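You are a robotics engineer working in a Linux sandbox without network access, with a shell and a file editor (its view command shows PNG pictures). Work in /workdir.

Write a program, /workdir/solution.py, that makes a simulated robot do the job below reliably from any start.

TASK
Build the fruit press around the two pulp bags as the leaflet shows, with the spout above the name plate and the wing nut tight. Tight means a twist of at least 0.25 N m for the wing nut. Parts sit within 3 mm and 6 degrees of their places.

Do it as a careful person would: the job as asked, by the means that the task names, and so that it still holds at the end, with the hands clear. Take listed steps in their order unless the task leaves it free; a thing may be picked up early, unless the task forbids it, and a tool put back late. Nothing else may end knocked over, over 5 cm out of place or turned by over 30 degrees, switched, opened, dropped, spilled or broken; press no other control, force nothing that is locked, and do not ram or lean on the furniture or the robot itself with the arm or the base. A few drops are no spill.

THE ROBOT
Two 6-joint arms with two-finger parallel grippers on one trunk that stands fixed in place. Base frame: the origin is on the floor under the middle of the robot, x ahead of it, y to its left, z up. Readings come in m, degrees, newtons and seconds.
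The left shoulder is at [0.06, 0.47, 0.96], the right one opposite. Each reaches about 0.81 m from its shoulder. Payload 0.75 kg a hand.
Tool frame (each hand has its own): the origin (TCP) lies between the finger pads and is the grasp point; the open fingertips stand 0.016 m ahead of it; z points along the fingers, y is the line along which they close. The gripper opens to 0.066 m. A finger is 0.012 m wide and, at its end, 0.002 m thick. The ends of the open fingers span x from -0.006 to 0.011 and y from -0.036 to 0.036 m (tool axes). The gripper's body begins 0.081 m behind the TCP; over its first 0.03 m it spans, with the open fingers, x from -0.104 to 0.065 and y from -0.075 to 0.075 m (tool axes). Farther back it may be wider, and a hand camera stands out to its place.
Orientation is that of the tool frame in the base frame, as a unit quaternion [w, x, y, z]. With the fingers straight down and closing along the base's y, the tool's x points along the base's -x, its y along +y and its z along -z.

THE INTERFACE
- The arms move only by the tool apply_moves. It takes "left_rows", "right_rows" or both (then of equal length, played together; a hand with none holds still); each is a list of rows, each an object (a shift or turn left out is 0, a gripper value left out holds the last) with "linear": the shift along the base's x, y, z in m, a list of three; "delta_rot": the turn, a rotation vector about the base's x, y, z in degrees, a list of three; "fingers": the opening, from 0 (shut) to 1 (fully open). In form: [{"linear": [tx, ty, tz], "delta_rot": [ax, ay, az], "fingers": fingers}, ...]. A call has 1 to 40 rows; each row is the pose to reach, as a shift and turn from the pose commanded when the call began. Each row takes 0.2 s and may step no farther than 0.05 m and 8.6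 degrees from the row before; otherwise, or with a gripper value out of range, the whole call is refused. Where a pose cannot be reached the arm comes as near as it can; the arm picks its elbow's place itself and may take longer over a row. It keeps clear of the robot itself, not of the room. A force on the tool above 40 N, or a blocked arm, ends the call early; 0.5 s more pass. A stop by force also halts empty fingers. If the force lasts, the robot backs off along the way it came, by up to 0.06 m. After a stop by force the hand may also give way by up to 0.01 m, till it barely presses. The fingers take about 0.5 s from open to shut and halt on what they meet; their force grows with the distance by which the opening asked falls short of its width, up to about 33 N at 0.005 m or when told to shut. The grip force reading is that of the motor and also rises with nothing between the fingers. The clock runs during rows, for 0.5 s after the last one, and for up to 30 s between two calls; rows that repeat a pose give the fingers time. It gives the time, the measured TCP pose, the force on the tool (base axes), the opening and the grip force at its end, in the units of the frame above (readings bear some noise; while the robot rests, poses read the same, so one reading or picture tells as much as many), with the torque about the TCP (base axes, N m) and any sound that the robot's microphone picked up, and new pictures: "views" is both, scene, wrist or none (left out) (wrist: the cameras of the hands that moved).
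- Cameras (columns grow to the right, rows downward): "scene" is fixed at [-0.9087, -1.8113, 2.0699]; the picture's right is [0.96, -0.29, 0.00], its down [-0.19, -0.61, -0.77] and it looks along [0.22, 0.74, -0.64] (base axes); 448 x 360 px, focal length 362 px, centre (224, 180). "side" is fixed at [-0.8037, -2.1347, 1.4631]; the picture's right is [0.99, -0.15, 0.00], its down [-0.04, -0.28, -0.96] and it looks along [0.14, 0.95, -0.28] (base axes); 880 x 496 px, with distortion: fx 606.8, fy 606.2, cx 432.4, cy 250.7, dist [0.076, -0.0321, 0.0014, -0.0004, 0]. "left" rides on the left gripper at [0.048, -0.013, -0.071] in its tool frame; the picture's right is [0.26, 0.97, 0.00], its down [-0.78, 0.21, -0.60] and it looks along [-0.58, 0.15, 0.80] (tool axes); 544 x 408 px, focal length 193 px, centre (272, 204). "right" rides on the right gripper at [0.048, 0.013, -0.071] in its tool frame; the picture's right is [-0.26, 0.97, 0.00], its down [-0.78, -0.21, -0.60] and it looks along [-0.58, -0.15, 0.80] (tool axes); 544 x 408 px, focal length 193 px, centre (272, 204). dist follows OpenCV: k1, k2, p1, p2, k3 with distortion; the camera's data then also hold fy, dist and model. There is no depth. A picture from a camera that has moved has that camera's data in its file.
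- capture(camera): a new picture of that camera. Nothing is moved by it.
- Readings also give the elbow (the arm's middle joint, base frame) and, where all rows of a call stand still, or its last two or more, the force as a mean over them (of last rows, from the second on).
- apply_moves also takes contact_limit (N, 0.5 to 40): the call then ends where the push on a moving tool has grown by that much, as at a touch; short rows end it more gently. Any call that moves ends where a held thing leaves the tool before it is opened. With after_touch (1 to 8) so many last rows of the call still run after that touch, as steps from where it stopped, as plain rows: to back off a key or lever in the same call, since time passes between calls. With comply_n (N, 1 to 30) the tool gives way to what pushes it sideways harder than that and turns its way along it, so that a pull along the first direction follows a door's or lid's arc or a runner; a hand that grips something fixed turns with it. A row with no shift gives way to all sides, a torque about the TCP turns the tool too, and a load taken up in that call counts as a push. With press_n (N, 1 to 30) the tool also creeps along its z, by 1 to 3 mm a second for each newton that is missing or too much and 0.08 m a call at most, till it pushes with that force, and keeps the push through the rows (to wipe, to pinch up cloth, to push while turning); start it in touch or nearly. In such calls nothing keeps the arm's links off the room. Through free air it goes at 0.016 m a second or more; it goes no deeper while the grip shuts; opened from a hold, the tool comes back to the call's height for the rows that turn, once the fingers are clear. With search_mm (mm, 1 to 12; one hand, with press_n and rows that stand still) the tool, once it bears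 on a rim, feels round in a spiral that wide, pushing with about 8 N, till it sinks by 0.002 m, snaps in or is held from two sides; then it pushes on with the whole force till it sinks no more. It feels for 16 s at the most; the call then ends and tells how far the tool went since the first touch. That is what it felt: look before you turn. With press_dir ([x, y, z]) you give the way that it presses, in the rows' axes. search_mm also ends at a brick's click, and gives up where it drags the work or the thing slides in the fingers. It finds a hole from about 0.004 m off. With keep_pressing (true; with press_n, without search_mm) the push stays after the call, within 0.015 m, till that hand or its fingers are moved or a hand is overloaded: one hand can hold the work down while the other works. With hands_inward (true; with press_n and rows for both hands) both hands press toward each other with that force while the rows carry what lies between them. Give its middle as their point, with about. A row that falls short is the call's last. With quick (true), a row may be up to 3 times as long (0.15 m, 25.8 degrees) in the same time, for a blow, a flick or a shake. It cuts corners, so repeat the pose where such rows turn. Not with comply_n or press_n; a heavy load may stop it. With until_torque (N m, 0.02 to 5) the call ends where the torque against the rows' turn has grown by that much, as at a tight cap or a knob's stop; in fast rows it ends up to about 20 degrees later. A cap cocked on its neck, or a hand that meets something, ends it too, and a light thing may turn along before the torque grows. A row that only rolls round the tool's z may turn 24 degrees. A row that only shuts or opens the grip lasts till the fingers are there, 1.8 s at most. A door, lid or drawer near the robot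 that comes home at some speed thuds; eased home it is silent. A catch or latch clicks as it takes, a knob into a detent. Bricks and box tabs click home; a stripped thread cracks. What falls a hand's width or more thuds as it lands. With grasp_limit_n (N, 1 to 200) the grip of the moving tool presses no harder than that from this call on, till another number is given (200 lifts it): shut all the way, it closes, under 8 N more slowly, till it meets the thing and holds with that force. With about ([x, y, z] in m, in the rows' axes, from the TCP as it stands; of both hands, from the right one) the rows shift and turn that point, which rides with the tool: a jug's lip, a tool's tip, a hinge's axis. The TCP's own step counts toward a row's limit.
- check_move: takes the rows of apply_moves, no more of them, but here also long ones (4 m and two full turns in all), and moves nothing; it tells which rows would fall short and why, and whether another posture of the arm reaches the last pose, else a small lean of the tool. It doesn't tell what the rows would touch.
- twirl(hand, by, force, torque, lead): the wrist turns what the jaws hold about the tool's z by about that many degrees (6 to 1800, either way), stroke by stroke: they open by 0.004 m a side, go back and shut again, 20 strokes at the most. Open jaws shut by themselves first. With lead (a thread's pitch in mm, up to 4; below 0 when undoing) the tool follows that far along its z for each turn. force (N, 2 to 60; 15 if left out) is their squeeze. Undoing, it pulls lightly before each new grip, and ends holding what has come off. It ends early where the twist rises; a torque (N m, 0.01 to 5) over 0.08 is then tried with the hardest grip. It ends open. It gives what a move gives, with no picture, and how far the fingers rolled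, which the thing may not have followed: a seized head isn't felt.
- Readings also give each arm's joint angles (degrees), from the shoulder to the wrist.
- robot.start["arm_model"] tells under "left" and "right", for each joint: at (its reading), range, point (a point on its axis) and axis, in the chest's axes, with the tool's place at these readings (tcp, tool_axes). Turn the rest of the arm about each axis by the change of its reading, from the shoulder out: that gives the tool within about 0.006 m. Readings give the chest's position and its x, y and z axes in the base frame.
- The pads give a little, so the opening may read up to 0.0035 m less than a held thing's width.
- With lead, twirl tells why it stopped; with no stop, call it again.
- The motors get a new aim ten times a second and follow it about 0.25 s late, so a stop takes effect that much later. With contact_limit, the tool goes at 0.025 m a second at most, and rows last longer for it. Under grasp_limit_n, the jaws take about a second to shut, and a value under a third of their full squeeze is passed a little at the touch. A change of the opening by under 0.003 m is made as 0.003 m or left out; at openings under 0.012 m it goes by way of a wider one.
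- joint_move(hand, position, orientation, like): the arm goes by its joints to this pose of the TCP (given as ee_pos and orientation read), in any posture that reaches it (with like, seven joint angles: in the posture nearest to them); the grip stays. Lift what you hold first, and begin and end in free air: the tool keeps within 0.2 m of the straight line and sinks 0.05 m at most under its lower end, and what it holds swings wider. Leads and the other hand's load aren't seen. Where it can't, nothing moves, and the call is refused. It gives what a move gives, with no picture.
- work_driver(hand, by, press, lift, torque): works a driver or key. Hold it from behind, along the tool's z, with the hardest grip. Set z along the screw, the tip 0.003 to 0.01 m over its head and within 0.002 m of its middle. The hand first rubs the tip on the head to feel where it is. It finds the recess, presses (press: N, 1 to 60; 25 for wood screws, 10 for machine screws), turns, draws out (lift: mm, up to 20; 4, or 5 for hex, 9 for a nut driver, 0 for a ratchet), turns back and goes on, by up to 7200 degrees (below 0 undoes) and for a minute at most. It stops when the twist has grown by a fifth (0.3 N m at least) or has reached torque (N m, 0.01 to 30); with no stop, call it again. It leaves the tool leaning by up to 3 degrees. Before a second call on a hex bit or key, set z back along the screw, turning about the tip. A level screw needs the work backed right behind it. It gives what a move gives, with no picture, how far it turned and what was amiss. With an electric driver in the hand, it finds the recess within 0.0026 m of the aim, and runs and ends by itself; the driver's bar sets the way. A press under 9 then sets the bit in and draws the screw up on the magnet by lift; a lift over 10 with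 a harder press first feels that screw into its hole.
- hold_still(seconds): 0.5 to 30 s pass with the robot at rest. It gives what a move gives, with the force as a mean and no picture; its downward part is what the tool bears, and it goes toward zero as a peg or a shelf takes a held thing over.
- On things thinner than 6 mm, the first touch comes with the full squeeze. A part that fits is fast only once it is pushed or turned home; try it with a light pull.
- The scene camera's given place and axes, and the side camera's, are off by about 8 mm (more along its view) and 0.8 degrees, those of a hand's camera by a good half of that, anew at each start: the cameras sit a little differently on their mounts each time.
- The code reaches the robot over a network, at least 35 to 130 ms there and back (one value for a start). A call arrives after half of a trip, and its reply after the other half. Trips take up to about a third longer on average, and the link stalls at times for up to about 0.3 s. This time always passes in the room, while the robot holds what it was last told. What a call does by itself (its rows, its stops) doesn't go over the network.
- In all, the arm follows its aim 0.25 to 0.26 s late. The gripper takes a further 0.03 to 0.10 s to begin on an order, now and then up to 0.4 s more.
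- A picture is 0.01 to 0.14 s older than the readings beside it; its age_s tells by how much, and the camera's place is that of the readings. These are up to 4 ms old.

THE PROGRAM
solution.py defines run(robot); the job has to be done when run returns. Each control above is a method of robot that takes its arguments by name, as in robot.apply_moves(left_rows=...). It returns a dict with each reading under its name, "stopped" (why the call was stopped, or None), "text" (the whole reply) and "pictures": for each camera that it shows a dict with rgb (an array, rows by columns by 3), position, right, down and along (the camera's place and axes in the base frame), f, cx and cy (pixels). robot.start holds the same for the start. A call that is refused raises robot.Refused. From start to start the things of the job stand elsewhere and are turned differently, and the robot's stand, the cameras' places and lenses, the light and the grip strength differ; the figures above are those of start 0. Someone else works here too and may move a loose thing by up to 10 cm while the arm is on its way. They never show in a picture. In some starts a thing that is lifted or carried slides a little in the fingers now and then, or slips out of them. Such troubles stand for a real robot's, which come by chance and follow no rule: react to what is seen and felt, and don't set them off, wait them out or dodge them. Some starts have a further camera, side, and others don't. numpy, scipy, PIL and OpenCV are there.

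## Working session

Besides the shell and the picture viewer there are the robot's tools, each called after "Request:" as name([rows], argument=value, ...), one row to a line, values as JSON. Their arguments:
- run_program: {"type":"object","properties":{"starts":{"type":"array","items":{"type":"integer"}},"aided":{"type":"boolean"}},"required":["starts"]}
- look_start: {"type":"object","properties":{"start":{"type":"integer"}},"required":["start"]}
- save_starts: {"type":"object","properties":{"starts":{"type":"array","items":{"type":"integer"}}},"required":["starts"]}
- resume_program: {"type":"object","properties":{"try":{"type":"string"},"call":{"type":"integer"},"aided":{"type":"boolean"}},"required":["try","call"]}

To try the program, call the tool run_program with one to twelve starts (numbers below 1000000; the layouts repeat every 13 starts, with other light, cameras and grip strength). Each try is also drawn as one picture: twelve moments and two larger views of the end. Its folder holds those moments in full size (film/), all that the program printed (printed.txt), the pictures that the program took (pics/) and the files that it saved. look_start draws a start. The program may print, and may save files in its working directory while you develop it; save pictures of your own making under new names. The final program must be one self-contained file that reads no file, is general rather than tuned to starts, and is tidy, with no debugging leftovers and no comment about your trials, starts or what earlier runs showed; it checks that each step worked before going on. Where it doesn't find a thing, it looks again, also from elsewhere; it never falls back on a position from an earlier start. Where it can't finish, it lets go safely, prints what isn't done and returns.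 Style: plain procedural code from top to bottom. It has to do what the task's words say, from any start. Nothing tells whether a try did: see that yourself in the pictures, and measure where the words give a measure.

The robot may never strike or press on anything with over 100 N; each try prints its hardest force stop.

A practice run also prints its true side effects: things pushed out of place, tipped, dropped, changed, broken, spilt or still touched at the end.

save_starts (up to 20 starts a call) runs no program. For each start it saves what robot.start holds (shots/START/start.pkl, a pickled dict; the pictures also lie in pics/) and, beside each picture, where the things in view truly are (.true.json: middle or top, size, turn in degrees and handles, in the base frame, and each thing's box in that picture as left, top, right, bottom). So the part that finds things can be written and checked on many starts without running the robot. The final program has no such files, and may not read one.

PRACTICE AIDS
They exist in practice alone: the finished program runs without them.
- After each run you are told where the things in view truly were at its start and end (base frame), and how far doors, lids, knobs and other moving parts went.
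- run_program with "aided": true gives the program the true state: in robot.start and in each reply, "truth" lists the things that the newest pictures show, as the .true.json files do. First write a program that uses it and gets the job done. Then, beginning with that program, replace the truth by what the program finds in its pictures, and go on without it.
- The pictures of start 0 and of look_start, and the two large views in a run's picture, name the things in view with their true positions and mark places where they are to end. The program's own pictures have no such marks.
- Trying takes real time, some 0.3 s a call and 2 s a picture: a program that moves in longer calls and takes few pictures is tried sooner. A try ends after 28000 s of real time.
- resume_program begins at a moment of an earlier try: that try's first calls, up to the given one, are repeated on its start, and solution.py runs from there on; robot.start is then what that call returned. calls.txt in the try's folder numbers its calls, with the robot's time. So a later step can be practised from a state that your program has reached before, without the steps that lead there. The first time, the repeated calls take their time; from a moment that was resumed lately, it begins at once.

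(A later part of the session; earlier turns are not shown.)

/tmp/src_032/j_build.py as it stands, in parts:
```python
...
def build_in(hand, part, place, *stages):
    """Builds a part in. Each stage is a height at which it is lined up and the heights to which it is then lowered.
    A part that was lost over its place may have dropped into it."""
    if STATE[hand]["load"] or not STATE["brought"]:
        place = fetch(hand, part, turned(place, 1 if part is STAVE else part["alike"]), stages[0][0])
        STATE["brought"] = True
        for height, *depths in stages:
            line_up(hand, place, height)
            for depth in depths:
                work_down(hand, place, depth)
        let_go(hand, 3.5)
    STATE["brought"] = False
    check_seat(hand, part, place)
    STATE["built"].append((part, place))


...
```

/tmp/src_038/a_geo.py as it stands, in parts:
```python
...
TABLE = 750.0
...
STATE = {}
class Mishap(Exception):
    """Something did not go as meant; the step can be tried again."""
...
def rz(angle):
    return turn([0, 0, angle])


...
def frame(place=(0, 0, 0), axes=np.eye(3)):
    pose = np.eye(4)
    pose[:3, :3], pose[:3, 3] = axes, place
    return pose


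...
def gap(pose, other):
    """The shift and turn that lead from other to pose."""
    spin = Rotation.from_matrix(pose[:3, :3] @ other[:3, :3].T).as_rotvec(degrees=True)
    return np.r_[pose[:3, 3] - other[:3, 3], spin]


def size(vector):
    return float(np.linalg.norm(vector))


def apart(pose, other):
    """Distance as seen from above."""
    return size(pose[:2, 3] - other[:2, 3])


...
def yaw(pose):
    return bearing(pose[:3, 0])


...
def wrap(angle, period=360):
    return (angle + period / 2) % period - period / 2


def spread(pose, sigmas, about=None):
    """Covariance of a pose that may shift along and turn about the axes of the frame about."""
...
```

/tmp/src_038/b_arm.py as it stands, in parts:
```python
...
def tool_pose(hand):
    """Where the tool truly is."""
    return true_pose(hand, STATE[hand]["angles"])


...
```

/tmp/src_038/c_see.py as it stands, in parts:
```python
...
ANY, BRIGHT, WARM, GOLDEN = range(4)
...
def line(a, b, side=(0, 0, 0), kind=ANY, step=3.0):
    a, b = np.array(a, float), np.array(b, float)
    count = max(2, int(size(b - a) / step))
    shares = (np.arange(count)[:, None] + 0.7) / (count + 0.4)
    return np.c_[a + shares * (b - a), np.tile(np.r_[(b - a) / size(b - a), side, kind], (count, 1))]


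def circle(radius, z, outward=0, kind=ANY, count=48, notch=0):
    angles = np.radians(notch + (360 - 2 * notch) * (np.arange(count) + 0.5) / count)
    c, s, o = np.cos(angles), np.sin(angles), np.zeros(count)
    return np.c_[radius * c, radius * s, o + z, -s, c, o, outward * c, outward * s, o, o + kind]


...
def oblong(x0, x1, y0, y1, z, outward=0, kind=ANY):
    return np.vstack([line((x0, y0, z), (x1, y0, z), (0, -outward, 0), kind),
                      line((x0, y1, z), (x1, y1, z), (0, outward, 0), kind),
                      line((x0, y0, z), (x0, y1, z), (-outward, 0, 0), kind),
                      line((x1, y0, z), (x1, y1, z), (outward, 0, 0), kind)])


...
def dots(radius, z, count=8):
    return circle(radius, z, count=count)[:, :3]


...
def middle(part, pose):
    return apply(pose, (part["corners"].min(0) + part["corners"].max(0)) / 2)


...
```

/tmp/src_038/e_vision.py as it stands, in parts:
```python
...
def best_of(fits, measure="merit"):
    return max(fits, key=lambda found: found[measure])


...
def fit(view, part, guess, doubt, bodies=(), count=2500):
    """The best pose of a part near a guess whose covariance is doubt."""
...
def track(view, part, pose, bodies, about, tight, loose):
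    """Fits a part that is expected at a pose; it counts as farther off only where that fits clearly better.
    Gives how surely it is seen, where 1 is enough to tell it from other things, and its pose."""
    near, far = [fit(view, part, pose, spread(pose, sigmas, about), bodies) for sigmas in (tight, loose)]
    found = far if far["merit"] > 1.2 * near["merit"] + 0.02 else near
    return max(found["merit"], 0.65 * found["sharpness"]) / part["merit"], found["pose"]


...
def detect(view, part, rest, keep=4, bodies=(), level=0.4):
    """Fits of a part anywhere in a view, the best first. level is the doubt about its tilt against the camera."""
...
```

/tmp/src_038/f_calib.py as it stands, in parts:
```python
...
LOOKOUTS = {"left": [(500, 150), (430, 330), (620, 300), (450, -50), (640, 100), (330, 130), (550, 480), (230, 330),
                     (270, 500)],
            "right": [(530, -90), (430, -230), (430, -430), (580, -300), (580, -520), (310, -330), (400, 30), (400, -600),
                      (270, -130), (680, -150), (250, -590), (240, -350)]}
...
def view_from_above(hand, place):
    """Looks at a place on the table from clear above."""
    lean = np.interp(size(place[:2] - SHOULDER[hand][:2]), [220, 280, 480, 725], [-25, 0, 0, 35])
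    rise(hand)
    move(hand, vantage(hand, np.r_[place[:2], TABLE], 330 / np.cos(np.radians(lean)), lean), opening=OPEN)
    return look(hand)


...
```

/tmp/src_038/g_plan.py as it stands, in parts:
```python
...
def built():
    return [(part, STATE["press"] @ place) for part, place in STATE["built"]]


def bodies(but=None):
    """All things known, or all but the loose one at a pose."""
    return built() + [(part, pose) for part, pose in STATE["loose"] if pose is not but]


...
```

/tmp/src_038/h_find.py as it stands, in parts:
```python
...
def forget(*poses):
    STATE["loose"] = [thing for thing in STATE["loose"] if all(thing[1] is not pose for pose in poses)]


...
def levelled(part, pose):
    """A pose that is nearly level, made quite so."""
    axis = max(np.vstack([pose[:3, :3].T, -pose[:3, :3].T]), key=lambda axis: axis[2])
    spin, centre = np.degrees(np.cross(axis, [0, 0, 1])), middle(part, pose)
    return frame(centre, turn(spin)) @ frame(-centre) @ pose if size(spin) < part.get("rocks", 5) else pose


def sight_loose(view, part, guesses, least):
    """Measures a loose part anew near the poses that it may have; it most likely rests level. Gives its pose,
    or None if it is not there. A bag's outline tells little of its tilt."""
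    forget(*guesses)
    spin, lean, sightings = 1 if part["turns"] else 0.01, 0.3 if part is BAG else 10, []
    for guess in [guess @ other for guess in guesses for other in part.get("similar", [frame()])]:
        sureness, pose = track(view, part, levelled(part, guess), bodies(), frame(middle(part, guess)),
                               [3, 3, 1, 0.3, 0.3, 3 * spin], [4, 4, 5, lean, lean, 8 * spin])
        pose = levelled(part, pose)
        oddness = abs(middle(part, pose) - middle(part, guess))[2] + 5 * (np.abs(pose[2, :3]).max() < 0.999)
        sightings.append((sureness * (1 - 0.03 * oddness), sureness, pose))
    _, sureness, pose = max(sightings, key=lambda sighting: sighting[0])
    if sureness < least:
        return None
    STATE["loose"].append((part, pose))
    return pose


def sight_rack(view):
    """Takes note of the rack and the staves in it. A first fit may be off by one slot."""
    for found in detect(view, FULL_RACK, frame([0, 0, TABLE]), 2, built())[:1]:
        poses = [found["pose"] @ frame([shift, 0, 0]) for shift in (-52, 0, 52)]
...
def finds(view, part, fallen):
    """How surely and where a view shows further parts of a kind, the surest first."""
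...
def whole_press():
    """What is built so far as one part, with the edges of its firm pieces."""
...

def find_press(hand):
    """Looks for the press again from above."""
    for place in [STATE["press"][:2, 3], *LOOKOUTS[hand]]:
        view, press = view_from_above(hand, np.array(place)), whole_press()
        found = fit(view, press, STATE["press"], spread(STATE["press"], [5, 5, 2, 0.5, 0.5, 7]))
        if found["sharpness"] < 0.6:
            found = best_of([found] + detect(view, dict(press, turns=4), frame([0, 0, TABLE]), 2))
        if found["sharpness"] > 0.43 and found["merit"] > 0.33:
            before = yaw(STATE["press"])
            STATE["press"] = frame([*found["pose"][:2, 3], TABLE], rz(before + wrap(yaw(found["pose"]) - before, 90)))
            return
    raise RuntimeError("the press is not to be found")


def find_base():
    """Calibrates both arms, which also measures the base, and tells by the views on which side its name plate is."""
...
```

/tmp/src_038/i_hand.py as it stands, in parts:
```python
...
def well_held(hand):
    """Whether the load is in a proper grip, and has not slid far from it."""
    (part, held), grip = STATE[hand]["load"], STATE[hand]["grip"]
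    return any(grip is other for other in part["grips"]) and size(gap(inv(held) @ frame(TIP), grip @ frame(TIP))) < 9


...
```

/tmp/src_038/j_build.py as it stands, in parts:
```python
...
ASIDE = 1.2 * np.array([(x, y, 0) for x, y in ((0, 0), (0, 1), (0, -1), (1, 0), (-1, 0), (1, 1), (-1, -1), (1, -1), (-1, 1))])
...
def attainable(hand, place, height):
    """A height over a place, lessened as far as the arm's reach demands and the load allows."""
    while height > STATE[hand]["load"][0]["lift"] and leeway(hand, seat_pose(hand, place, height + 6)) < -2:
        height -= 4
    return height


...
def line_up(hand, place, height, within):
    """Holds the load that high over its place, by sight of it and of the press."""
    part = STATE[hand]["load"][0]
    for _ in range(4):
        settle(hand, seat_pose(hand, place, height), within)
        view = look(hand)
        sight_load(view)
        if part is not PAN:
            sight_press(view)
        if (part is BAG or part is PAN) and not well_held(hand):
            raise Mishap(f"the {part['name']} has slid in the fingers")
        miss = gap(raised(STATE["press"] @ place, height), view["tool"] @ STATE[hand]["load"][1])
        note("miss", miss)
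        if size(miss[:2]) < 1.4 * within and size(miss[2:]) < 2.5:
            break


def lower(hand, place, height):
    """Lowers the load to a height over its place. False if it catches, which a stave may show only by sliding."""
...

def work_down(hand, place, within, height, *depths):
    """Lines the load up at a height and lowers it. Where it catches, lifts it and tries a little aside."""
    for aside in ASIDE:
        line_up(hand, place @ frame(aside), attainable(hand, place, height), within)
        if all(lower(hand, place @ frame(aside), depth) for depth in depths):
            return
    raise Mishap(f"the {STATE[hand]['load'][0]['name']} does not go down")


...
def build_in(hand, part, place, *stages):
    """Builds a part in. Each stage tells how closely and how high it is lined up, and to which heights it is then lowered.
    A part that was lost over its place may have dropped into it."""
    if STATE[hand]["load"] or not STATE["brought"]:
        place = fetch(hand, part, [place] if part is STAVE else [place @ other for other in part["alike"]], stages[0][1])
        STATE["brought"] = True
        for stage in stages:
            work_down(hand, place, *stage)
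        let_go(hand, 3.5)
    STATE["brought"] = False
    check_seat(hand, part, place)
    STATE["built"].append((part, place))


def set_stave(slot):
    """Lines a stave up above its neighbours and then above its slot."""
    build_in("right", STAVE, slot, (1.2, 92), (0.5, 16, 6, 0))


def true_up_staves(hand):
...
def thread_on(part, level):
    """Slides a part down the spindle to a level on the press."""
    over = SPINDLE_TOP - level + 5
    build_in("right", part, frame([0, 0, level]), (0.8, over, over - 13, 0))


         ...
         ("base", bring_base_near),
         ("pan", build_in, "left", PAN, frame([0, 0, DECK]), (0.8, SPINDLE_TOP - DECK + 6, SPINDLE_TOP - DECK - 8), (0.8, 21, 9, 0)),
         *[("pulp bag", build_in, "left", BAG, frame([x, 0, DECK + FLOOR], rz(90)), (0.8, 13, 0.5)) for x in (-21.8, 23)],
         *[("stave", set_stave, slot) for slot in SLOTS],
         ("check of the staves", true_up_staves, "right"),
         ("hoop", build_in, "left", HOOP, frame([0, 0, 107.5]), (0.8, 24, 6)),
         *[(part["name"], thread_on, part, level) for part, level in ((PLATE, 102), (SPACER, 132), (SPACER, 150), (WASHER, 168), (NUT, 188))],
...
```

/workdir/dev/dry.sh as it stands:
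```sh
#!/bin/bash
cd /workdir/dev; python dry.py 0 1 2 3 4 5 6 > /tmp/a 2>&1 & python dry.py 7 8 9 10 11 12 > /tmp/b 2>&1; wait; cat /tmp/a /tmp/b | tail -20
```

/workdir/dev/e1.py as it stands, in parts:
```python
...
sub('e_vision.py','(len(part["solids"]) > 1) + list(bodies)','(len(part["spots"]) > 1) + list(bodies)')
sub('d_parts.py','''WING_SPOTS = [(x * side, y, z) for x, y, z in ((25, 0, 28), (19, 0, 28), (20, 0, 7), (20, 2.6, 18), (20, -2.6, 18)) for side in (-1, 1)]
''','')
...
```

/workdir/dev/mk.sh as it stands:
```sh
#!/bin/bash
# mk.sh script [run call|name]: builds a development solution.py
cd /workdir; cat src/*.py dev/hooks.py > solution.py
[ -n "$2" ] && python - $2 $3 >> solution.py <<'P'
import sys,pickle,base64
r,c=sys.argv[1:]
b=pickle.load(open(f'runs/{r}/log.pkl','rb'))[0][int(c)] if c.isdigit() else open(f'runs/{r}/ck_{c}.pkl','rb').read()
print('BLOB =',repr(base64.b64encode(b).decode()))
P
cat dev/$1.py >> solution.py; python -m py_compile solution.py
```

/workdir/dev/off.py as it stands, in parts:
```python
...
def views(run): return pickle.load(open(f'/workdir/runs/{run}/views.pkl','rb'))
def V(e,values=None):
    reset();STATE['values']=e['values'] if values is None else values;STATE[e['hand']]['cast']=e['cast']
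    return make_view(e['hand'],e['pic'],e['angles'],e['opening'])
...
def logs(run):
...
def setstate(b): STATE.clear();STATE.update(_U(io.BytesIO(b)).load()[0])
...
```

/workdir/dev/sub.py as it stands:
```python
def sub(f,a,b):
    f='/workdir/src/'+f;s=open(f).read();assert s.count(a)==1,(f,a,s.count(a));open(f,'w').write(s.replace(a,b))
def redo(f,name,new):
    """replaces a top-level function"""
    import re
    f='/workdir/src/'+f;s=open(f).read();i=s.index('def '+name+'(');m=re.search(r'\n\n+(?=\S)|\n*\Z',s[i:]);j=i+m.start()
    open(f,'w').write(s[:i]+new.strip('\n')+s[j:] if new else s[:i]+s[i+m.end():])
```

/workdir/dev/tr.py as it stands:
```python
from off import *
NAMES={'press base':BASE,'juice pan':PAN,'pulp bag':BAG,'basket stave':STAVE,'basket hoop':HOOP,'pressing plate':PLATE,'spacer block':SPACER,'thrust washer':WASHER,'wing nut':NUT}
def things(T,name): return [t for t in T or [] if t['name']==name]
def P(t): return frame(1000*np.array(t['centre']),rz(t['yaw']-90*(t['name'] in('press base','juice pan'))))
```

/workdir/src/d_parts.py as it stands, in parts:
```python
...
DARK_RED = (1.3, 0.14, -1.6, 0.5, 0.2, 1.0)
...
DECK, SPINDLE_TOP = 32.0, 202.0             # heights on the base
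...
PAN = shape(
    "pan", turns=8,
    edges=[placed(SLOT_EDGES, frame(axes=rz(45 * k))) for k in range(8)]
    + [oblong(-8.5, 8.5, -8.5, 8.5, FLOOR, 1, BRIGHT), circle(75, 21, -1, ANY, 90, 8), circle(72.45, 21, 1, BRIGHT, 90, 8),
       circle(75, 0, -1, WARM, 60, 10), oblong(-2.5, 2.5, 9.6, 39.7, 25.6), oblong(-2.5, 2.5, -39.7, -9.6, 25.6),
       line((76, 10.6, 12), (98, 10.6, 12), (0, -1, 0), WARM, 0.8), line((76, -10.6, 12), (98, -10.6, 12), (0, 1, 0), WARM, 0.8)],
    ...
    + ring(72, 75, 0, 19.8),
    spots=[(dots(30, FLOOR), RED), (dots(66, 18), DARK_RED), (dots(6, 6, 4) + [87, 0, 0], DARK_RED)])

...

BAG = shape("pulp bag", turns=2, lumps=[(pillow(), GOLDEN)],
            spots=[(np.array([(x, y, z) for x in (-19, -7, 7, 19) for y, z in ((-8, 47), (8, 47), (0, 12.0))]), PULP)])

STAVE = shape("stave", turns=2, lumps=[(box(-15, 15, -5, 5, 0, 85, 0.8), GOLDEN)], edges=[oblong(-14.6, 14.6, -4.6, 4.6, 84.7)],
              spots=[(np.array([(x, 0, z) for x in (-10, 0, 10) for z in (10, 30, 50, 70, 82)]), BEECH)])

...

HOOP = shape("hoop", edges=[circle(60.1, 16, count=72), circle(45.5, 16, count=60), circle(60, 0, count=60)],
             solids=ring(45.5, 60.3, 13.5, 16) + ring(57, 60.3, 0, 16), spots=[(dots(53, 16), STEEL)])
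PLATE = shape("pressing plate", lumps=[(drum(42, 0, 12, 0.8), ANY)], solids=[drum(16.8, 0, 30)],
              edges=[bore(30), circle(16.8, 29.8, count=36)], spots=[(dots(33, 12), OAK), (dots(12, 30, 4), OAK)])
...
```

View /workdir/pics/a.png

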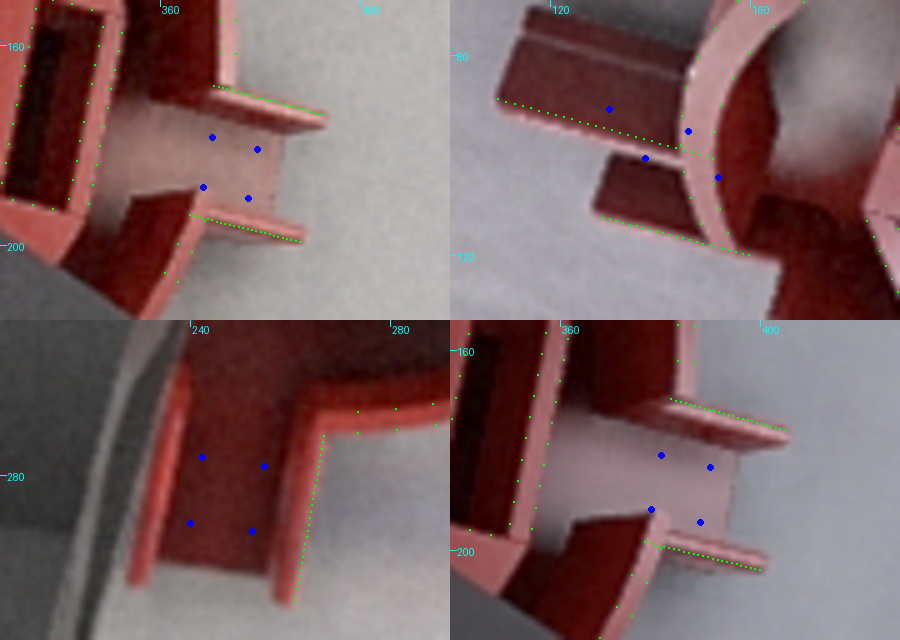

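```bash
cd /workdir/dev && cat > /tmp/p2.py <<'E'
import sys; sys.path.insert(0,'/workdir/dev')
from sub import *
sub('d_parts.py',', (dots(6, 6, 4) + [87, 0, 0], DARK_RED)])','])')
redo('h_find.py','sight_loose','''
def sight_loose(view, part, guesses, least):
    """Measures a loose part anew near the poses that it may have; it most likely rests level. Gives its pose,
    or None if it is not there. A bag's outline tells little of its tilt, and gloss spoils the pan's tint."""
    forget(*guesses)
    spin, lean, sightings = 1 if part["turns"] else 0.01, 0.3 if part is BAG else 10, []
    model = dict(part, spots=()) if part is PAN else part
    for guess in guesses:
        centre = middle(part, guess)
        for rank, other in enumerate(part.get("similar", [frame()])):
            sureness, pose = track(view, model, levelled(part, guess @ other), bodies(), frame(centre),
                                   [3, 3, 1, 0.3, 0.3, 3 * spin], [4, 4, 5, lean, lean, 8 * spin])
            pose = levelled(part, pose)
            oddness = abs(middle(part, pose) - centre)[2] + 5 * (np.abs(pose[2, :3]).max() < 0.999) + 0.5 * (rank > 0)
            sightings.append((sureness * (1 - 0.03 * oddness), sureness, pose))
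    _, sureness, pose = max(sightings, key=lambda sighting: sighting[0])
    if sureness < least:
        return None
    STATE["loose"].append((part, pose))
    return pose
''')
redo('h_find.py','find_press','''
def find_press(hand):
    """Looks for the press again from above."""
    for place in [STATE["press"][:2, 3], *LOOKOUTS[hand]]:
        view, press = view_from_above(hand, np.array(place)), whole_press()
        found = fit(view, press, STATE["press"], spread(STATE["press"], [5, 5, 2, 0.5, 0.5, 7]))
        if found["sharpness"] < 0.6:
            others = detect(view, dict(press, turns=4), frame([0, 0, TABLE]), 2)
            found = best_of([found] + [other for other in others if other["merit"] > 0.3], "sharpness")
        if found["sharpness"] > 0.42:
            before = yaw(STATE["press"])
            STATE["press"] = frame([*found["pose"][:2, 3], TABLE], rz(before + wrap(yaw(found["pose"]) - before, 90)))
            return
    raise RuntimeError("the press is not to be found")
''')
sub('d_parts.py','edges=[oblong(-14.6, 14.6, -4.6, 4.6, 84.7)],\n','\n              edges=[oblong(-14.6, 14.6, -4.6, 4.6, 84.7)] + [line((-14, y, 0.6), (14, y, 0.6), (0, 0, 1), ANY, 1) for y in (-4.9, 4.9)],\n')
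sub('d_parts.py','GOLDEN)], \n','GOLDEN)],\n')
E
python /tmp/p2.py; sed -n 1,117p ../src/c_see.py | grep -n "def \|^[A-Z]" ; grep -n "def middle" -A4 ../src/c_see.py; cat r10.py r17.py nt.sh; bash nt.sh 038_start63 "stave|MISH|miss|down" 150 | sed -n 1,200p | awk '/MISH/{c++} c<=3' | tail -42
```

```text
4:ANY, BRIGHT, WARM, GOLDEN = range(4)
5:CHANNELS = np.float32([[0.6, 0.3, 0.1], [1, -0.2, -0.8], [0, 1.6, -1.5]])
8:def line(a, b, side=(0, 0, 0), kind=ANY, step=3.0):
15:def circle(radius, z, outward=0, kind=ANY, count=48, notch=0):
21:def bore(top):
26:def oblong(x0, x1, y0, y1, z, outward=0, kind=ANY):
33:def placed(edges, pose):
38:def dots(radius, z, count=8):
42:def box(x0, x1, y0, y1, z0, z1, bevel=0.0):
49:def drum(radius, z0, z1, bevel=0.0, count=36):
55:def ring(inner, outer, z0, z1, count=16):
61:def faces(corners):
65:def cloud(pieces):
72:def silhouette(corners, eye, kind):
92:def hidden(points, eye, bodies):
106:def middle(part, pose):
110:def shape(name, edges=(), lumps=(), solids=(), spots=(), turns=0):
106:def middle(part, pose):
107-    return apply(pose, (part["corners"].min(0) + part["corners"].max(0)) / 2)
108-
109-
110-def shape(name, edges=(), lumps=(), solids=(), spots=(), turns=0):
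"""r10.py run name a b: true track of a thing (nearest to the hand) in the world, against the belief"""
from tr import *
np.set_printoptions(precision=0)
run,name=sys.argv[1:3];S,L=logs(run);last=None
for n in range(int(sys.argv[3]),int(sys.argv[4])+1):
    r=L[n];h=r['hand'];setstate(S[n]);T=things(r.get('truth'),name)
    if not T: continue
    t=min(T,key=lambda t:size(P(t)[:3,3]-tool_pose(h)[:3,3]))
    X=P(t);s=f"{X[:3,3]} yaw {yaw(X):.0f} tilt {t['tilt']}"
    ld=STATE[h]['load']
    if ld: Y=tool_pose(h)@ld[1];G=inv(ld[1]);s+=f" | {middle(ld[0],Y)} {tilt(Y):.0f} tip {apply(G,TIP)} lean {180-tilt(G):.0f}"
    w=[w for w in r['who'] if w not in('send','_look0','move','_move0','shake','fingers')]
    if s!=last and w[-1] not in('travel','settle','rise'): print(n,w[-1][:9],s.replace('  ',' ').replace('  ',' ').replace('. ',' '),f"op {STATE[h]['opening']:.0f}");last=s
"""r17.py run part: believed poses of a loose part after each look"""
from tr import *
run,name=sys.argv[1:3];S,L=logs(run);part=part_named(name);lo,hi=map(int,sys.argv[3:5]) if len(sys.argv)>3 else (0,9999)
N={}
for l in open(f'/workdir/runs/{run}/notes.txt'):
    if 'MISHAP' in l or 'STEP' in l: N.setdefault(int(l[1:].split()[0]),[]).append(l.split('] ')[1].strip().replace('stopped in row','')[:48])
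for i,e in enumerate(views(run)):
    F=[x for x in e['fits'] if x[0]==name and x[5] in('sight_loose','sight_load')]
    if not F: continue
    setstate(S[e['call']]);b=max(F,key=lambda x:x[4]['merit']);p=b[4]['pose']
    N.setdefault(e['call'],[]).insert(0,f"v{i} {e['who'][:5]}{'*'*(b[5]=='sight_load')} {b[4]['merit']:.2f} "+','.join(f'{x:.0f}' for x in middle(part,p)-[0,0,750])+f" t{tilt(p):.0f} r{np.degrees(np.arcsin(p[2,0])):.0f} y{yaw(p):.0f}")
print(' | '.join(f"{'; '.join(N[n])}"+(f'@{n}' if 'MIS' in N[n][-1] or 'STEP' in N[n][-1] else '') for n in sorted(N) if lo<=n<=hi))
#!/bin/bash
# nt.sh run pattern : filtered notes
sed 's/  */ /g; s/\[ /[/g; s/\. / /g' /workdir/runs/$1/notes.txt | grep -E "$2" | cut -c1-${3:-130}
[569 v106] miss [-0.2 -0.2 -0.1 -0.2 0.2 -0 ]
[572 v107] sight_load stave 0.43 0.55 [-0.8 1.5 0.2 0.9 0.5 -0.1]
[572 v107] sight_load stave 0.42 0.53 [-0.8 1.8 0.4 1 0.3 -0.2]
[572 v107] down 6 [-0.6 1.9 0.6 1.1 0.5 0 ]
[575 v108] sight_load stave 0.40 0.49 [-0.6 1.3 0.1 0.9 0.4 -0.1]
[575 v108] sight_load stave 0.40 0.49 [-1 2 -0.2 1.9 1 -0.1]
[575 v108] down 0 [-0.9 2.6 0.5 1.1 0.3 0.1]
[578 v109] check_seat stave 0.41 0.44 [-0.4 -0.1 -0.1 -0 0.9 0.7]
[578 v109] check_seat stave 0.47 0.50 [-1.7 1.3 -2.8 3.2 3.4 -1.1]
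[578 v109] SITS stave 1.03 [-0.4 -0.1 -0.1 -0 0.9 0.7]
[578 v109] STEP 9 stave 1608.60
[584 v110] sight_loose stave 0.70 0.71 [-1.4 0.1 0.8 -0.1 0 -0.1]
[584 v110] sight_loose stave 0.76 0.78 [-5.1 0.2 0.5 -0 3.4 0.7]
[592 v111] sight_load stave 0.68 0.70 [-0.5 0.2 1 0.3 0.5 0.2]
[592 v111] sight_load stave 0.68 0.70 [-0.6 0.2 1.2 0.3 0.3 0.2]
[601 v112] sight_load stave 0.39 0.62 [-0.3 -1 0.8 -0.3 -0 0 ]
[601 v112] sight_load stave 0.39 0.64 [-0.3 -1.1 1 -0.1 0.1 0.2]
[601 v112] miss [0.7 -0.3 -1.1 0.4 0 -0.3]
[607 v113] sight_load stave 0.51 0.63 [0.5 -0.4 -0.3 -0.2 -0.3 0.2]
[607 v113] sight_load stave 0.51 0.63 [0.6 -0.4 -0.3 -0.3 -0.3 0.3]
[607 v113] miss [-1.5 0.9 0.3 0.3 0.5 -0.2]
[612 v114] sight_load stave 0.39 0.59 [0 -0.1 0.2 0.2 0.1 0.1]
[612 v114] sight_load stave 0.39 0.60 [0.1 -0.2 0.3 0.5 0.3 0.2]
[612 v114] miss [0.5 0.6 -0.3 -0.2 -0.3 -0.1]
[614 v115] sight_load stave 0.50 0.63 [0 0.1 -0.1 0 -0 0.1]
[614 v115] sight_load stave 0.51 0.63 [0 0.1 -0.2 -0.1 -0 0.2]
[614 v115] miss [-0.4 0.4 0.2 -0 -0 -0.1]
[617 v116] sight_load stave 0.45 0.62 [-0.1 -0 0.2 0.2 0.2 -0 ]
[617 v116] sight_load stave 0.46 0.63 [-0.3 0.4 0.4 1 0.6 -0 ]
[617 v116] down 6 [0.2 -0.4 -0.3 0.2 0.1 0 ]
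[620 v117] sight_load stave 0.56 0.63 [-0.2 0.3 0 0.3 0.3 0 ]
[620 v117] sight_load stave 0.55 0.62 [-0.4 0.8 0.2 0.9 0.6 0.1]
[620 v117] down 0 [-0.1 -0.1 0.2 0.2 0.2 0.1]
[623 v118] check_seat stave 0.46 0.62 [-0 -0.2 -0.8 0.1 -0.5 0.1]
[623 v118] check_seat stave 0.44 0.58 [1 -2.1 -1.3 -2.2 -1.7 1.5]
[623 v118] SITS stave 1.15 [-0 -0.2 -0.8 0.1 -0.5 0.1]
[623 v118] STEP 10 stave 1725.30
[627 v119] sight_loose stave 0.69 0.70 [-2.8 0.1 0.3 -0.1 0 0.1]
[627 v119] sight_loose stave 0.72 0.73 [-7.6 0.7 -0.9 0.7 4.9 2.3]
[636 v120] sight_load stave 0.68 0.70 [0.2 0 1.3 0.2 0.5 0.2]
[636 v120] sight_load stave 0.68 0.70 [0.1 0.1 1.3 0.2 0.7 0.1]
[645 v121] sight_load stave 0.49 0.51 [-2.8 -0.3 -3 -0.2 0.6 -0 ]
```

```bash
cd /workdir && diff -r /tmp/src_038 src | grep -E '^[<>]|^diff' | cut -c1-170; cat dev/dry.sh
```

```text
diff -r /tmp/src_038/d_parts.py src/d_parts.py
< STAVE = shape("stave", turns=2, lumps=[(box(-15, 15, -5, 5, 0, 85, 0.8), GOLDEN)], edges=[oblong(-14.6, 14.6, -4.6, 4.6, 84.7)],
> STAVE = shape("stave", turns=2, lumps=[(box(-15, 15, -5, 5, 0, 85, 0.8), GOLDEN)],
>               edges=[oblong(-14.6, 14.6, -4.6, 4.6, 84.7)] + [line((-14, y, 0.6), (14, y, 0.6), (0, 0, 1), ANY, 1) for y in (-4.9, 4.9)],
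< PLATE = shape("pressing plate", lumps=[(drum(42, 0, 12, 0.8), WARM)], solids=[drum(16.8, 0, 30)],
> PLATE = shape("pressing plate", lumps=[(drum(42, 0, 12, 0.8), ANY)], solids=[drum(16.8, 0, 30)],
diff -r /tmp/src_038/h_find.py src/h_find.py
<     or None if it is not there. A bag's outline tells little of its tilt."""
>     or None if it is not there. A bag's outline tells little of its tilt, and gloss spoils the pan's tint."""
<     for guess in [guess @ other for guess in guesses for other in part.get("similar", [frame()])]:
<         sureness, pose = track(view, part, levelled(part, guess), bodies(), frame(middle(part, guess)),
<                                [3, 3, 1, 0.3, 0.3, 3 * spin], [4, 4, 5, lean, lean, 8 * spin])
<         pose = levelled(part, pose)
<         oddness = abs(middle(part, pose) - middle(part, guess))[2] + 5 * (np.abs(pose[2, :3]).max() < 0.999)
<         sightings.append((sureness * (1 - 0.03 * oddness), sureness, pose))
>     model = dict(part, spots=()) if part is PAN else part
>     for guess in guesses:
>         centre = middle(part, guess)
>         for rank, other in enumerate(part.get("similar", [frame()])):
>             sureness, pose = track(view, model, levelled(part, guess @ other), bodies(), frame(centre),
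>                                    [3, 3, 1, 0.3, 0.3, 3 * spin], [4, 4, 5, lean, lean, 8 * spin])
>             pose = levelled(part, pose)
>             oddness = abs(middle(part, pose) - centre)[2] + 5 * (np.abs(pose[2, :3]).max() < 0.999) + 0.5 * (rank > 0)
>             sightings.append((sureness * (1 - 0.03 * oddness), sureness, pose))
<             found = best_of([found] + detect(view, dict(press, turns=4), frame([0, 0, TABLE]), 2))
<         if found["sharpness"] > 0.43 and found["merit"] > 0.33:
>             others = detect(view, dict(press, turns=4), frame([0, 0, TABLE]), 2)
>             found = best_of([found] + [other for other in others if other["merit"] > 0.3], "sharpness")
>         if found["sharpness"] > 0.42:
#!/bin/bash
cd /workdir/dev; python dry.py 0 1 2 3 4 5 6 > /tmp/a 2>&1 & python dry.py 7 8 9 10 11 12 > /tmp/b 2>&1; wait; cat /tmp/a /tmp/b | tail -20
```

```bash
cd /workdir/dev && cat > /tmp/p3.py <<'E'
import sys; sys.path.insert(0,'/workdir/dev')
from sub import *
redo('j_build.py','work_down','''
def work_down(hand, place, height, depths, within=0.8, outward=0):
    """Lines the load up at a height and lowers it to the depths. Where it catches, lifts it and tries a little aside."""
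    for aside in ASIDE - [0, outward, 0]:
        line_up(hand, place @ frame(aside), attainable(hand, place @ frame(aside), height), within)
        if all(lower(hand, place @ frame(aside), depth) for depth in depths):
            return
    raise Mishap(f"the {STATE[hand]['load'][0]['name']} does not go down")
''')
sub('j_build.py','''"""Builds a part in. Each stage tells how closely and how high it is lined up, and to which heights it is then lowered.
    A part that was lost over its place may have dropped into it."""''','''"""Builds a part in, working it down stage by stage. A part that was lost over its place may have dropped into it."""''')
sub('j_build.py','stages[0][1])','stages[0][0])')
redo('j_build.py','set_stave','''
def set_stave(slot):
    """Brings a stave down a little outward, clear of the bags and the ribs, and then lines it up above its slot."""
    build_in("right", STAVE, slot, (92, [], 1.2, 6), (26, [], 1.2, 7), (16, [6, 0], 0.5))
''')
sub('j_build.py','(0.8, over, over - 13, 0))','(over, [over - 13, 0]))')
sub('j_build.py','(0.8, SPINDLE_TOP - DECK + 6, SPINDLE_TOP - DECK - 8), (0.8, 21, 9, 0))','(SPINDLE_TOP - DECK + 6, [SPINDLE_TOP - DECK - 8]), (21, [9, 0]))')
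sub('j_build.py','(0.8, 13, 0.5))','(13, [0.5]))')
sub('j_build.py','(0.8, 24, 6))','(24, [6]))')
sub('j_build.py','if (part is BAG or part is PAN) and not well_held(hand):','if not well_held(hand):')
E
python /tmp/p3.py; for s in 64 62 61 47 45; do echo == $s; bash nt.sh 038_start$s "STEP 1[45]|SITS hoop" 100; done
```

```text
== 64
[671 v129] STEP 14 hoop 1888.70
[738 v140] SITS hoop 1.92 [0 -1.6 1.4 0.2 0.1 -0 ]
[738 v140] STEP 15 pressing plate 2071.70
== 62
[612 v122] STEP 14 hoop 1672.70
[644 v127] SITS hoop 1.86 [-0.8 -0.6 0.8 0.1 -0.1 -0 ]
[644 v127] STEP 15 pressing plate 1761.30
== 61
[833 v157] STEP 14 hoop 2270.00
[872 v163] SITS hoop 1.96 [0.7 -0.8 0.5 0.4 -0.1 -0 ]
[872 v163] STEP 15 pressing plate 2376.50
== 47
[673 v132] STEP 14 hoop 1861.70
[742 v144] SITS hoop 1.87 [-0.7 -1.1 4.4 -0 0.2 0 ]
[742 v144] STEP 15 pressing plate 2050.80
== 45
[668 v131] STEP 14 hoop 1856.60
[702 v136] SITS hoop 1.84 [-0.1 0.5 1.5 -0.1 0.4 -0 ]
[702 v136] STEP 15 pressing plate 1954.00
```

```bash
cd /workdir/dev && time bash dry.sh > /dev/null; cat /tmp/a /tmp/b | grep -E '!|\(|Err' | head; echo done
```

```text
done
real	1m51.351s
user	3m23.337s
sys	0m0.236s
```

```bash
cd /workdir/dev && cat > r18.py <<'E'
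"""true hoop offset from the true base, call by call, against the belief"""
from tr import *
np.set_printoptions(precision=1)
for run in sys.argv[1:]:
  S,L=logs(run);last=None;out=[]
  for n,r in enumerate(L):
    T,B=things(r.get('truth'),'basket hoop'),things(r.get('truth'),'press base')
    if not T or not B: continue
    setstate(S[n])
    if STATE['step']<14: continue
    d=P(T[0])[:3,3]-P(B[0])[:3,3]*[1,1,0]-[0,0,866]
    if size(d[:2])>12 or d[2]>30: continue
    w=[w for w in r['who'] if w not in('send','_look0','move','_move0','shake')]
    s=f"{d} t{T[0]['tilt']}"
    ld=STATE['left']['load'];b=''
    if ld: b=f" b{(tool_pose('left')@ld[1])[:2,3]-STATE['press'][:2,3]}"
    if s!=last: out.append(f"{STATE['step']}:{w[-1][:6]} {s}{b}".replace('  ',' ').replace('[ ','[').replace('. ',' ').replace('.]',']'));last=s
  print(run[-2:],' | '.join(out[-9:]))
E
python r18.py $(ls ../runs | grep -E '^038')
```

```text
Traceback (most recent call last):
  File "/workdir/dev/r18.py", line 7, in <module>
    T,B=things(r.get('truth'),'basket hoop'),things(r.get('truth'),'press base')
               ^^^^^
AttributeError: 'int' object has no attribute 'get'
```

```bash
cd /workdir/dev && sed -i 's/for n,r in enumerate(L):/for n,r in sorted(L.items()):/' r18.py && python r18.py $(ls ../runs | grep -E '^038')
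```

```text
45 14:settle [0 -1 20] t0 b[-0.3 0.2] | 14:settle [-1 0 20] t1 b[-0.3 1 ] | 14:settle [0 -2 25] t1 b[0.3 -0.6] | 14:settle [0 -1 25] t1 b[0.3 -0.1] | 14:settle [-1 -1 24] t0 b[-0.5 0.4] | 14:sink [1 -2 10] t1 b[1.4 -0.8] | 14:sink [0 -2 7] t1 b[0.2 -0.8] | 14:sink [0 0 4] t1 | 14:finger [0 0 0] t0
46 14:settle [3 -2 22] t0 b[-0.1 -0 ] | 14:settle [3 -3 27] t1 b[-0 -1.7] | 14:settle [0 1 22] t0 b[-0.1 1.2] | 14:settle [1 0 24] t1 b[0.2 -0.3] | 14:sink [2 -1 13] t1 b[1.1 -0.6] | 14:sink [1 -1 12] t1 b[1 -1] | 14:sink [2 0 7] t1 | 14:finger [1 0 0] t0 | 15:sink [1 1 0] t0
47 14:settle [2 -2 20] t1 b[1.6 -0.8] | 14:settle [-1 0 18] t0 b[-0.6 1.8] | 14:settle [0 -1 19] t1 b[0.4 1 ] | 14:look [0 -1 20] t1 b[0.3 0.7] | 14:sink [1 -2 7] t1 b[0.8 -1 ] | 14:sink [1 -2 6] t1 b[0.6 -0.9] | 14:sink [-1 -3 4] t1 | 14:finger [-1 -2 0] t0 | 17:sink [0 -2 0] t0
49 14:settle [-1 -1 30] t1 b[-1 -0.3] | 14:settle [0 -1 23] t0 b[-0.3 -0.3] | 14:settle [-1 -1 23] t0 b[-1.4 -0.7] | 14:settle [-1 -1 24] t0 b[-0.7 -0.4] | 14:look [0 -1 24] t0 b[-0.4 -0.5] | 14:sink [0 -1 9] t0 b[0.3 0.2] | 14:sink [-1 0 4] t0 b[-0.9 1.3] | 14:sink [0 -1 6] t0 | 14:finger [0 -1 0] t0
51 14:settle [1 -1 25] t0 b[0.7 -0.7] | 14:settle [1 -1 23] t0 b[0.3 -0.3] | 14:sink [1 0 8] t0 b[0.6 1 ] | 14:sink [0 1 7] t0 b[0.3 1.7] | 14:sink [1 -2 7] t1 | 14:finger [1 -2 0] t0 | 18:sink [1 -1 0] t0 | 20:finger [1 -2 0] t0 | 20:turn_n [1 -1 0] t0
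58 14:sink [0 -3 13] t1 b[1.3 -2 ] | 14:sink [-2 0 7] t1 | 14:finger [-2 0 0] t0 | 20:turn_n [-1 -1 0] t0 | 20:finger [-1 0 0] t0 | 20:turn_n [-1 -1 0] t0 | 20:finger [-1 0 0] t0 | 20:turn_n [-1 -1 0] t0 | 20:turn_n [-1 0 0] t0
59 14:settle [0 -1 25] t0 b[0 -0.7] | 14:settle [-1 -1 25] t0 b[-0.6 0 ] | 14:settle [0 -1 24] t0 b[0.4 -0.2] | 14:settle [-2 1 20] t0 b[-1.3 0.3] | 14:settle [-1 0 24] t0 b[-0.4 -0.3] | 14:sink [-1 1 12] t1 b[-0 -0] | 14:sink [-1 1 10] t1 b[-0.8 0.6] | 14:sink [1 -1 9] t1 | 14:finger [1 0 0] t0
60 14:settle [0 -1 21] t0 b[0.7 -0.2] | 14:settle [-1 0 24] t0 b[0.1 1.1] | 14:settle [-1 -2 29] t1 b[-0.4 -1.5] | 14:settle [-1 0 23] t1 b[0 1.2] | 14:sink [-1 -1 9] t1 b[-0.7 -0.3] | 14:sink [-1 -2 11] t1 b[-0.4 -2.2] | 14:sink [-1 0 6] t1 | 14:finger [-1 0 0] t0 | 20:turn_n [-1 1 0] t0
61 14:settle [2 0 25] t0 b[2 0.8] | 14:settle [-2 1 20] t0 b[-2  1.7] | 14:settle [-1 -1 25] t0 b[-0.4 0.3] | 14:settle [1 -4 28] t1 b[1.7 -3.3] | 14:settle [0 -1 24] t0 b[0 0.1] | 14:sink [-1 0 9] t1 b[0.3 0.6] | 14:sink [-1 -1 10] t1 b[-0.7 0.4] | 14:sink [0 -2 8] t1 | 14:finger [0 -2 0] t0
62 14:settle [2 0 25] t0 b[2.2 1.8] | 14:settle [-1 -2 24] t0 b[-1.2 -0.1] | 14:settle [-2 -2 24] t0 b[-2 -1] | 14:settle [1 -1 23] t0 b[0.4 0.3] | 14:sink [1 -3 8] t0 b[0.4 -1.6] | 14:sink [-1 -2 6] t0 | 14:finger [-1 -2 0] t0 | 18:sink [0 -2 0] t0 | 20:finger [-1 -2 0] t0
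63 14:settle [1 -3 23] t0 b[-0  0.8] | 14:settle [2 -4 23] t0 b[1.3 -0.7] | 14:settle [0 -2 21] t0 b[0 1.1] | 14:settle [0 -3 20] t0 b[-0.5 0.5] | 14:settle [1 0 23] t0 b[0.4 0.4] | 14:sink [0 0 11] t1 b[-0.3 -0.1] | 14:sink [1 0 6] t1 | 14:finger [1 0 0] t0 | 15:sink [1 -1 0] t0
64 14:settle [0 -2 24] t1 b[0 -0.3] | 14:look [1 -2 25] t1 b[-0.1 -0.4] | 14:sink [-1 -1 8] t1 b[-1.4 0.8] | 14:sink [-1 -1 5] t0 b[-1.4 0.5] | 14:sink [1 -3 7] t1 | 14:finger [1 -3 0] t0 | 20:finger [1 -2 0] t0 | 20:turn_n [0 -2 0] t0 | 20:turn_n [0 -3 0] t0
```

```bash
cd /workdir/dev && cat > t12.py <<'E'
"""hoop seat views: bias of hoop and press against the truth, for several hoop models"""
from tr import *
D=[]
for run in sys.argv[1:]:
  S,L=logs(run)
  for e in views(run):
    F=[x for x in e['fits'] if x[5]=='check_seat' and x[0]=='hoop']
    T,B=things(e['truth'],'basket hoop'),things(e['truth'],'press base')
    if not F or not T or not B or abs(T[0]['centre'][2]-.866)>.002: continue
    v=V(e);D.append((v,S[e['call']-1],P(T[0])[:3,3]-[0,0,8.5],P(B[0])[:3,3]))
print(len(D))
R=[]
for v,s,h,b in D: setstate(s);R.append(STATE['press'][:2,3]-b[:2])
print('press',np.mean(R,0),np.std(R,0))
for ro,ri,rb in ((60.1,45.5,60),(60.5,45.5,60.4),(60.5,45.9,60.4),(60.9,45.9,60.8),(60.9,46.3,60.8),(60.1,45.9,60),(60.5,46.3,60.4)):
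    HOOP['edges']=np.vstack([circle(ro,16,count=72),circle(ri,16,count=60),circle(rb,0,count=60)])
    R=[]
    for v,s,h,b in D:
        setstate(s);g=STATE['press']@frame([0,0,107.5])
        f=fit(v,HOOP,g,spread(g,[1.4,1.4,1.4,1.5,1.5,.02]),built(),600)
        R.append(np.r_[(f['pose'][:2,3]-STATE['press'][:2,3])-(h-b)[:2],gap(f['pose'],g)[2],f['sharpness']])
    print(ro,ri,rb,np.mean(R,0),np.std(R,0))
E
python t12.py $(ls ../runs | grep -E '^03[68]')
```

```text
20
press [-1.3  -0.47] [5.2  1.74]
60.1 45.5 60 [0.19 0.89 0.89 0.72] [0.68 0.94 1.05 0.04]
60.5 45.5 60.4 [0.17 0.63 0.61 0.69] [0.62 0.85 1.01 0.03]
60.5 45.9 60.4 [0.32 0.31 0.28 0.72] [0.63 0.79 1.02 0.04]
60.9 45.9 60.8 [0.29 0.07 0.1  0.7 ] [0.62 0.8  1.03 0.03]
60.9 46.3 60.8 [ 0.47 -0.34 -0.41  0.71] [0.67 0.79 1.04 0.04]
60.1 45.9 60 [0.34 0.3  0.25 0.71] [0.67 0.89 1.07 0.04]
60.5 46.3 60.4 [ 0.53 -0.33 -0.44  0.7 ] [0.73 0.92 1.07 0.04]
```

```bash
cd /workdir/dev && cat > /tmp/p4.py <<'E'
import sys; sys.path.insert(0,'/workdir/dev')
from sub import *
sub('d_parts.py','circle(60.1, 16, count=72), circle(45.5, 16, count=60), circle(60, 0, count=60)','circle(60.3, 16, count=72), circle(46, 16, count=60), circle(60.2, 0, count=60)')
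sub('j_build.py','(24, [6]))','(24, [8]), (8, [], 0.7))')
E
python /tmp/p4.py
cat > t13.py <<'E'
"""loose plate detection in survey views, with either edge kind"""
from tr import *
R={}
for run in sys.argv[1:]:
  S,L=logs(run)
  for i,e in enumerate(views(run)[:30]):
    F=[x for x in e['fits'] if x[0]=='pressing plate' and x[5] in('detect','finds')]
    if not F: continue
    T=things(e['truth'],'pressing plate')
    for kind in (WARM,ANY):
        v=V(e);setstate(S[e['call']-1]);PLATE['lumps']=[(PLATE['lumps'][0][0],kind)]
        f=finds(v,PLATE,False)
        good=[s for s,p in f if T and apart(p,P(T[0]))<12];bad=[s for s,p in f if not(T and apart(p,P(T[0]))<12)]
        R.setdefault((kind,'true'),[]).append(max(good+[0])) if T else 0
        R.setdefault((kind,'false'),[]).append(max(bad+[0]))
for k in sorted(R): print(k,np.sort(R[k]).round(2))
E
python t13.py $(ls ../runs | grep -E '^038')
```

```text
(0, 'false') [0.29 0.3  0.37 0.38 0.39 0.41 0.42 0.42 0.43 0.45 0.46 0.46 0.48 0.49 0.54 0.55 0.55 0.57 0.58 0.58 0.58 0.59 0.59 0.64 1.75 1.81]
(0, 'true') [0.   0.   0.   0.   0.   0.   0.   0.   0.   0.   0.   0.   0.   0.   0.   1.47 1.54 1.6  1.65 1.69 1.72 1.76 1.78 1.79 1.81 1.86]
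(2, 'false') [0.22 0.29 0.31 0.32 0.33 0.34 0.34 0.35 0.37 0.37 0.38 0.39 0.4  0.42 0.43 0.44 0.46 0.46 0.48 0.49 0.51 0.51 0.55 0.56 1.77 1.86]
(2, 'true') [0.   0.   0.   0.   0.   0.   0.   0.   0.   0.   0.   0.   0.   0.   0.   1.38 1.41 1.57 1.57 1.6  1.69 1.74 1.76 1.81 1.9  2.02]
```

```bash
cd /workdir/dev && python r17.py 038_start59 "pulp bag" 180 345 | cut -c1-2500; python r10.py 038_start59 'pulp bag' 225 305 | cut -c1-120 | tail -40
```

```text
MISHAP  13 (left hand): the held thing left the @183 | v39 close 0.41 656,355,17 t90 r0 y7 | v40 pick_ 0.58 660,268,32 t0 r0 y11 | v41 pick_* 0.48 659,268,75 t0 r0 y12 | v42 line_* 0.47 348,-122,89 t0 r0 y-103 | v43 line_* 0.50 346,-119,89 t0 r-0 y-103 | v44 line_* 0.51 347,-120,86 t0 r-0 y-103 | v45 line_* 0.53 346,-121,87 t0 r-0 y-103 | STEP 4 pulp bag 722.10@245 | v47 pick_ 0.28 661,355,21 t90 r-0 y169 | MISHAP a place is out of reach@252 | v50 close 0.38 659,354,16 t90 r-0 y96 | v51 pick_ 0.40 655,353,23 t90 r0 y5 | v52 pick_* 0.34 651,353,57 t90 r-1 y5 | v53 put_d* 0.20 270,132,49 t0 r0 y84 | v54 pick_ 0.23 289,129,28 t0 r0 y-96 | MISHAP the fingers missed the pulp bag@299 | v57 close 0.43 287,122,17 t90 r0 y18 | v58 pick_ 0.42 287,124,17 t90 r0 y19 | v59 pick_* 0.48 287,126,56 t90 r-0 y19 | v60 put_d* 0.32 271,100,46 t0 r-0 y80 | v61 pick_ 0.63 267,99,26 t0 r0 y-97
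229 look [ 349 -116 840.] yaw -104 tilt 1 | [ 346 -119 839.] 0 tip [-13 1 25.] lean 43 op 27
234 look [ 350 -116 837.] yaw -104 tilt 1 | [ 347 -120 836.] 0 tip [-13 1 25.] lean 43 op 27
239 look [ 349 -117 838.] yaw -104 tilt 1 | [ 346 -121 837.] 0 tip [-13 1 25.] lean 43 op 27
240 sink [ 350 -118 832.] yaw -104 tilt 1 | [ 347 -122 831.] 0 tip [-13 1 25.] lean 43 op 27
241 sink [ 351 -118 829.] yaw -103 tilt 1 | [ 347 -122 828.] 0 tip [-13 1 25.] lean 43 op 27
242 sink [ 350 -118 827.] yaw -104 tilt 1 op 27
243 let_go [ 350 -119 826.] yaw -104 tilt 0 op 36
249 look [650 361 772.] yaw -83 tilt 91 op 66
256 view_from [ 350 -119 826.] yaw -104 tilt 0 op 66
259 view_from [650 361 772.] yaw -83 tilt 91 op 66
276 close_on [649 361 772.] yaw -83 tilt 91 | [655 353 773.] 90 tip [-0 3 25.] lean 58 op 54
277 pick_up [646 362 806.] yaw -83 tilt 92 | [653 353 808.] 90 tip [-0 3 25.] lean 58 op 54
278 look [646 362 806.] yaw -83 tilt 92 | [651 353 807.] 90 tip [ 1 3 24.] lean 58 op 54
284 look [269 133 799.] yaw 168 tilt 89 | [269 132 799.] 0 tip [-0 2 24.] lean 58 op 53
285 sink [270 131 780.] yaw 170 tilt 89 | [270 130 780.] 0 tip [-0 2 24.] lean 58 op 53
286 sink [270 132 780.] yaw 170 tilt 89 op 53
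287 let_go [299 128 765.] yaw 172 tilt 90 op 66
297 sink [300 128 765.] yaw 172 tilt 90 op 47
298 sink [300 127 765.] yaw 171 tilt 90 op 47
299 close_on [285 124 765.] yaw -162 tilt 90 op 0
300 let_off [286 124 765.] yaw -162 tilt 90 op 8
303 view_from [ 350 -119 826.] yaw -104 tilt 0 op 66
```

```bash
cd /workdir && bash dev/mk.sh s5 && rm -rf /tmp/src_039 && cp -r src /tmp/src_039 && rm -rf runs/032* runs/033* && df -h /workdir | tail -1
```

```text
/dev/vda        252G  6.1G   76G   8% /
```

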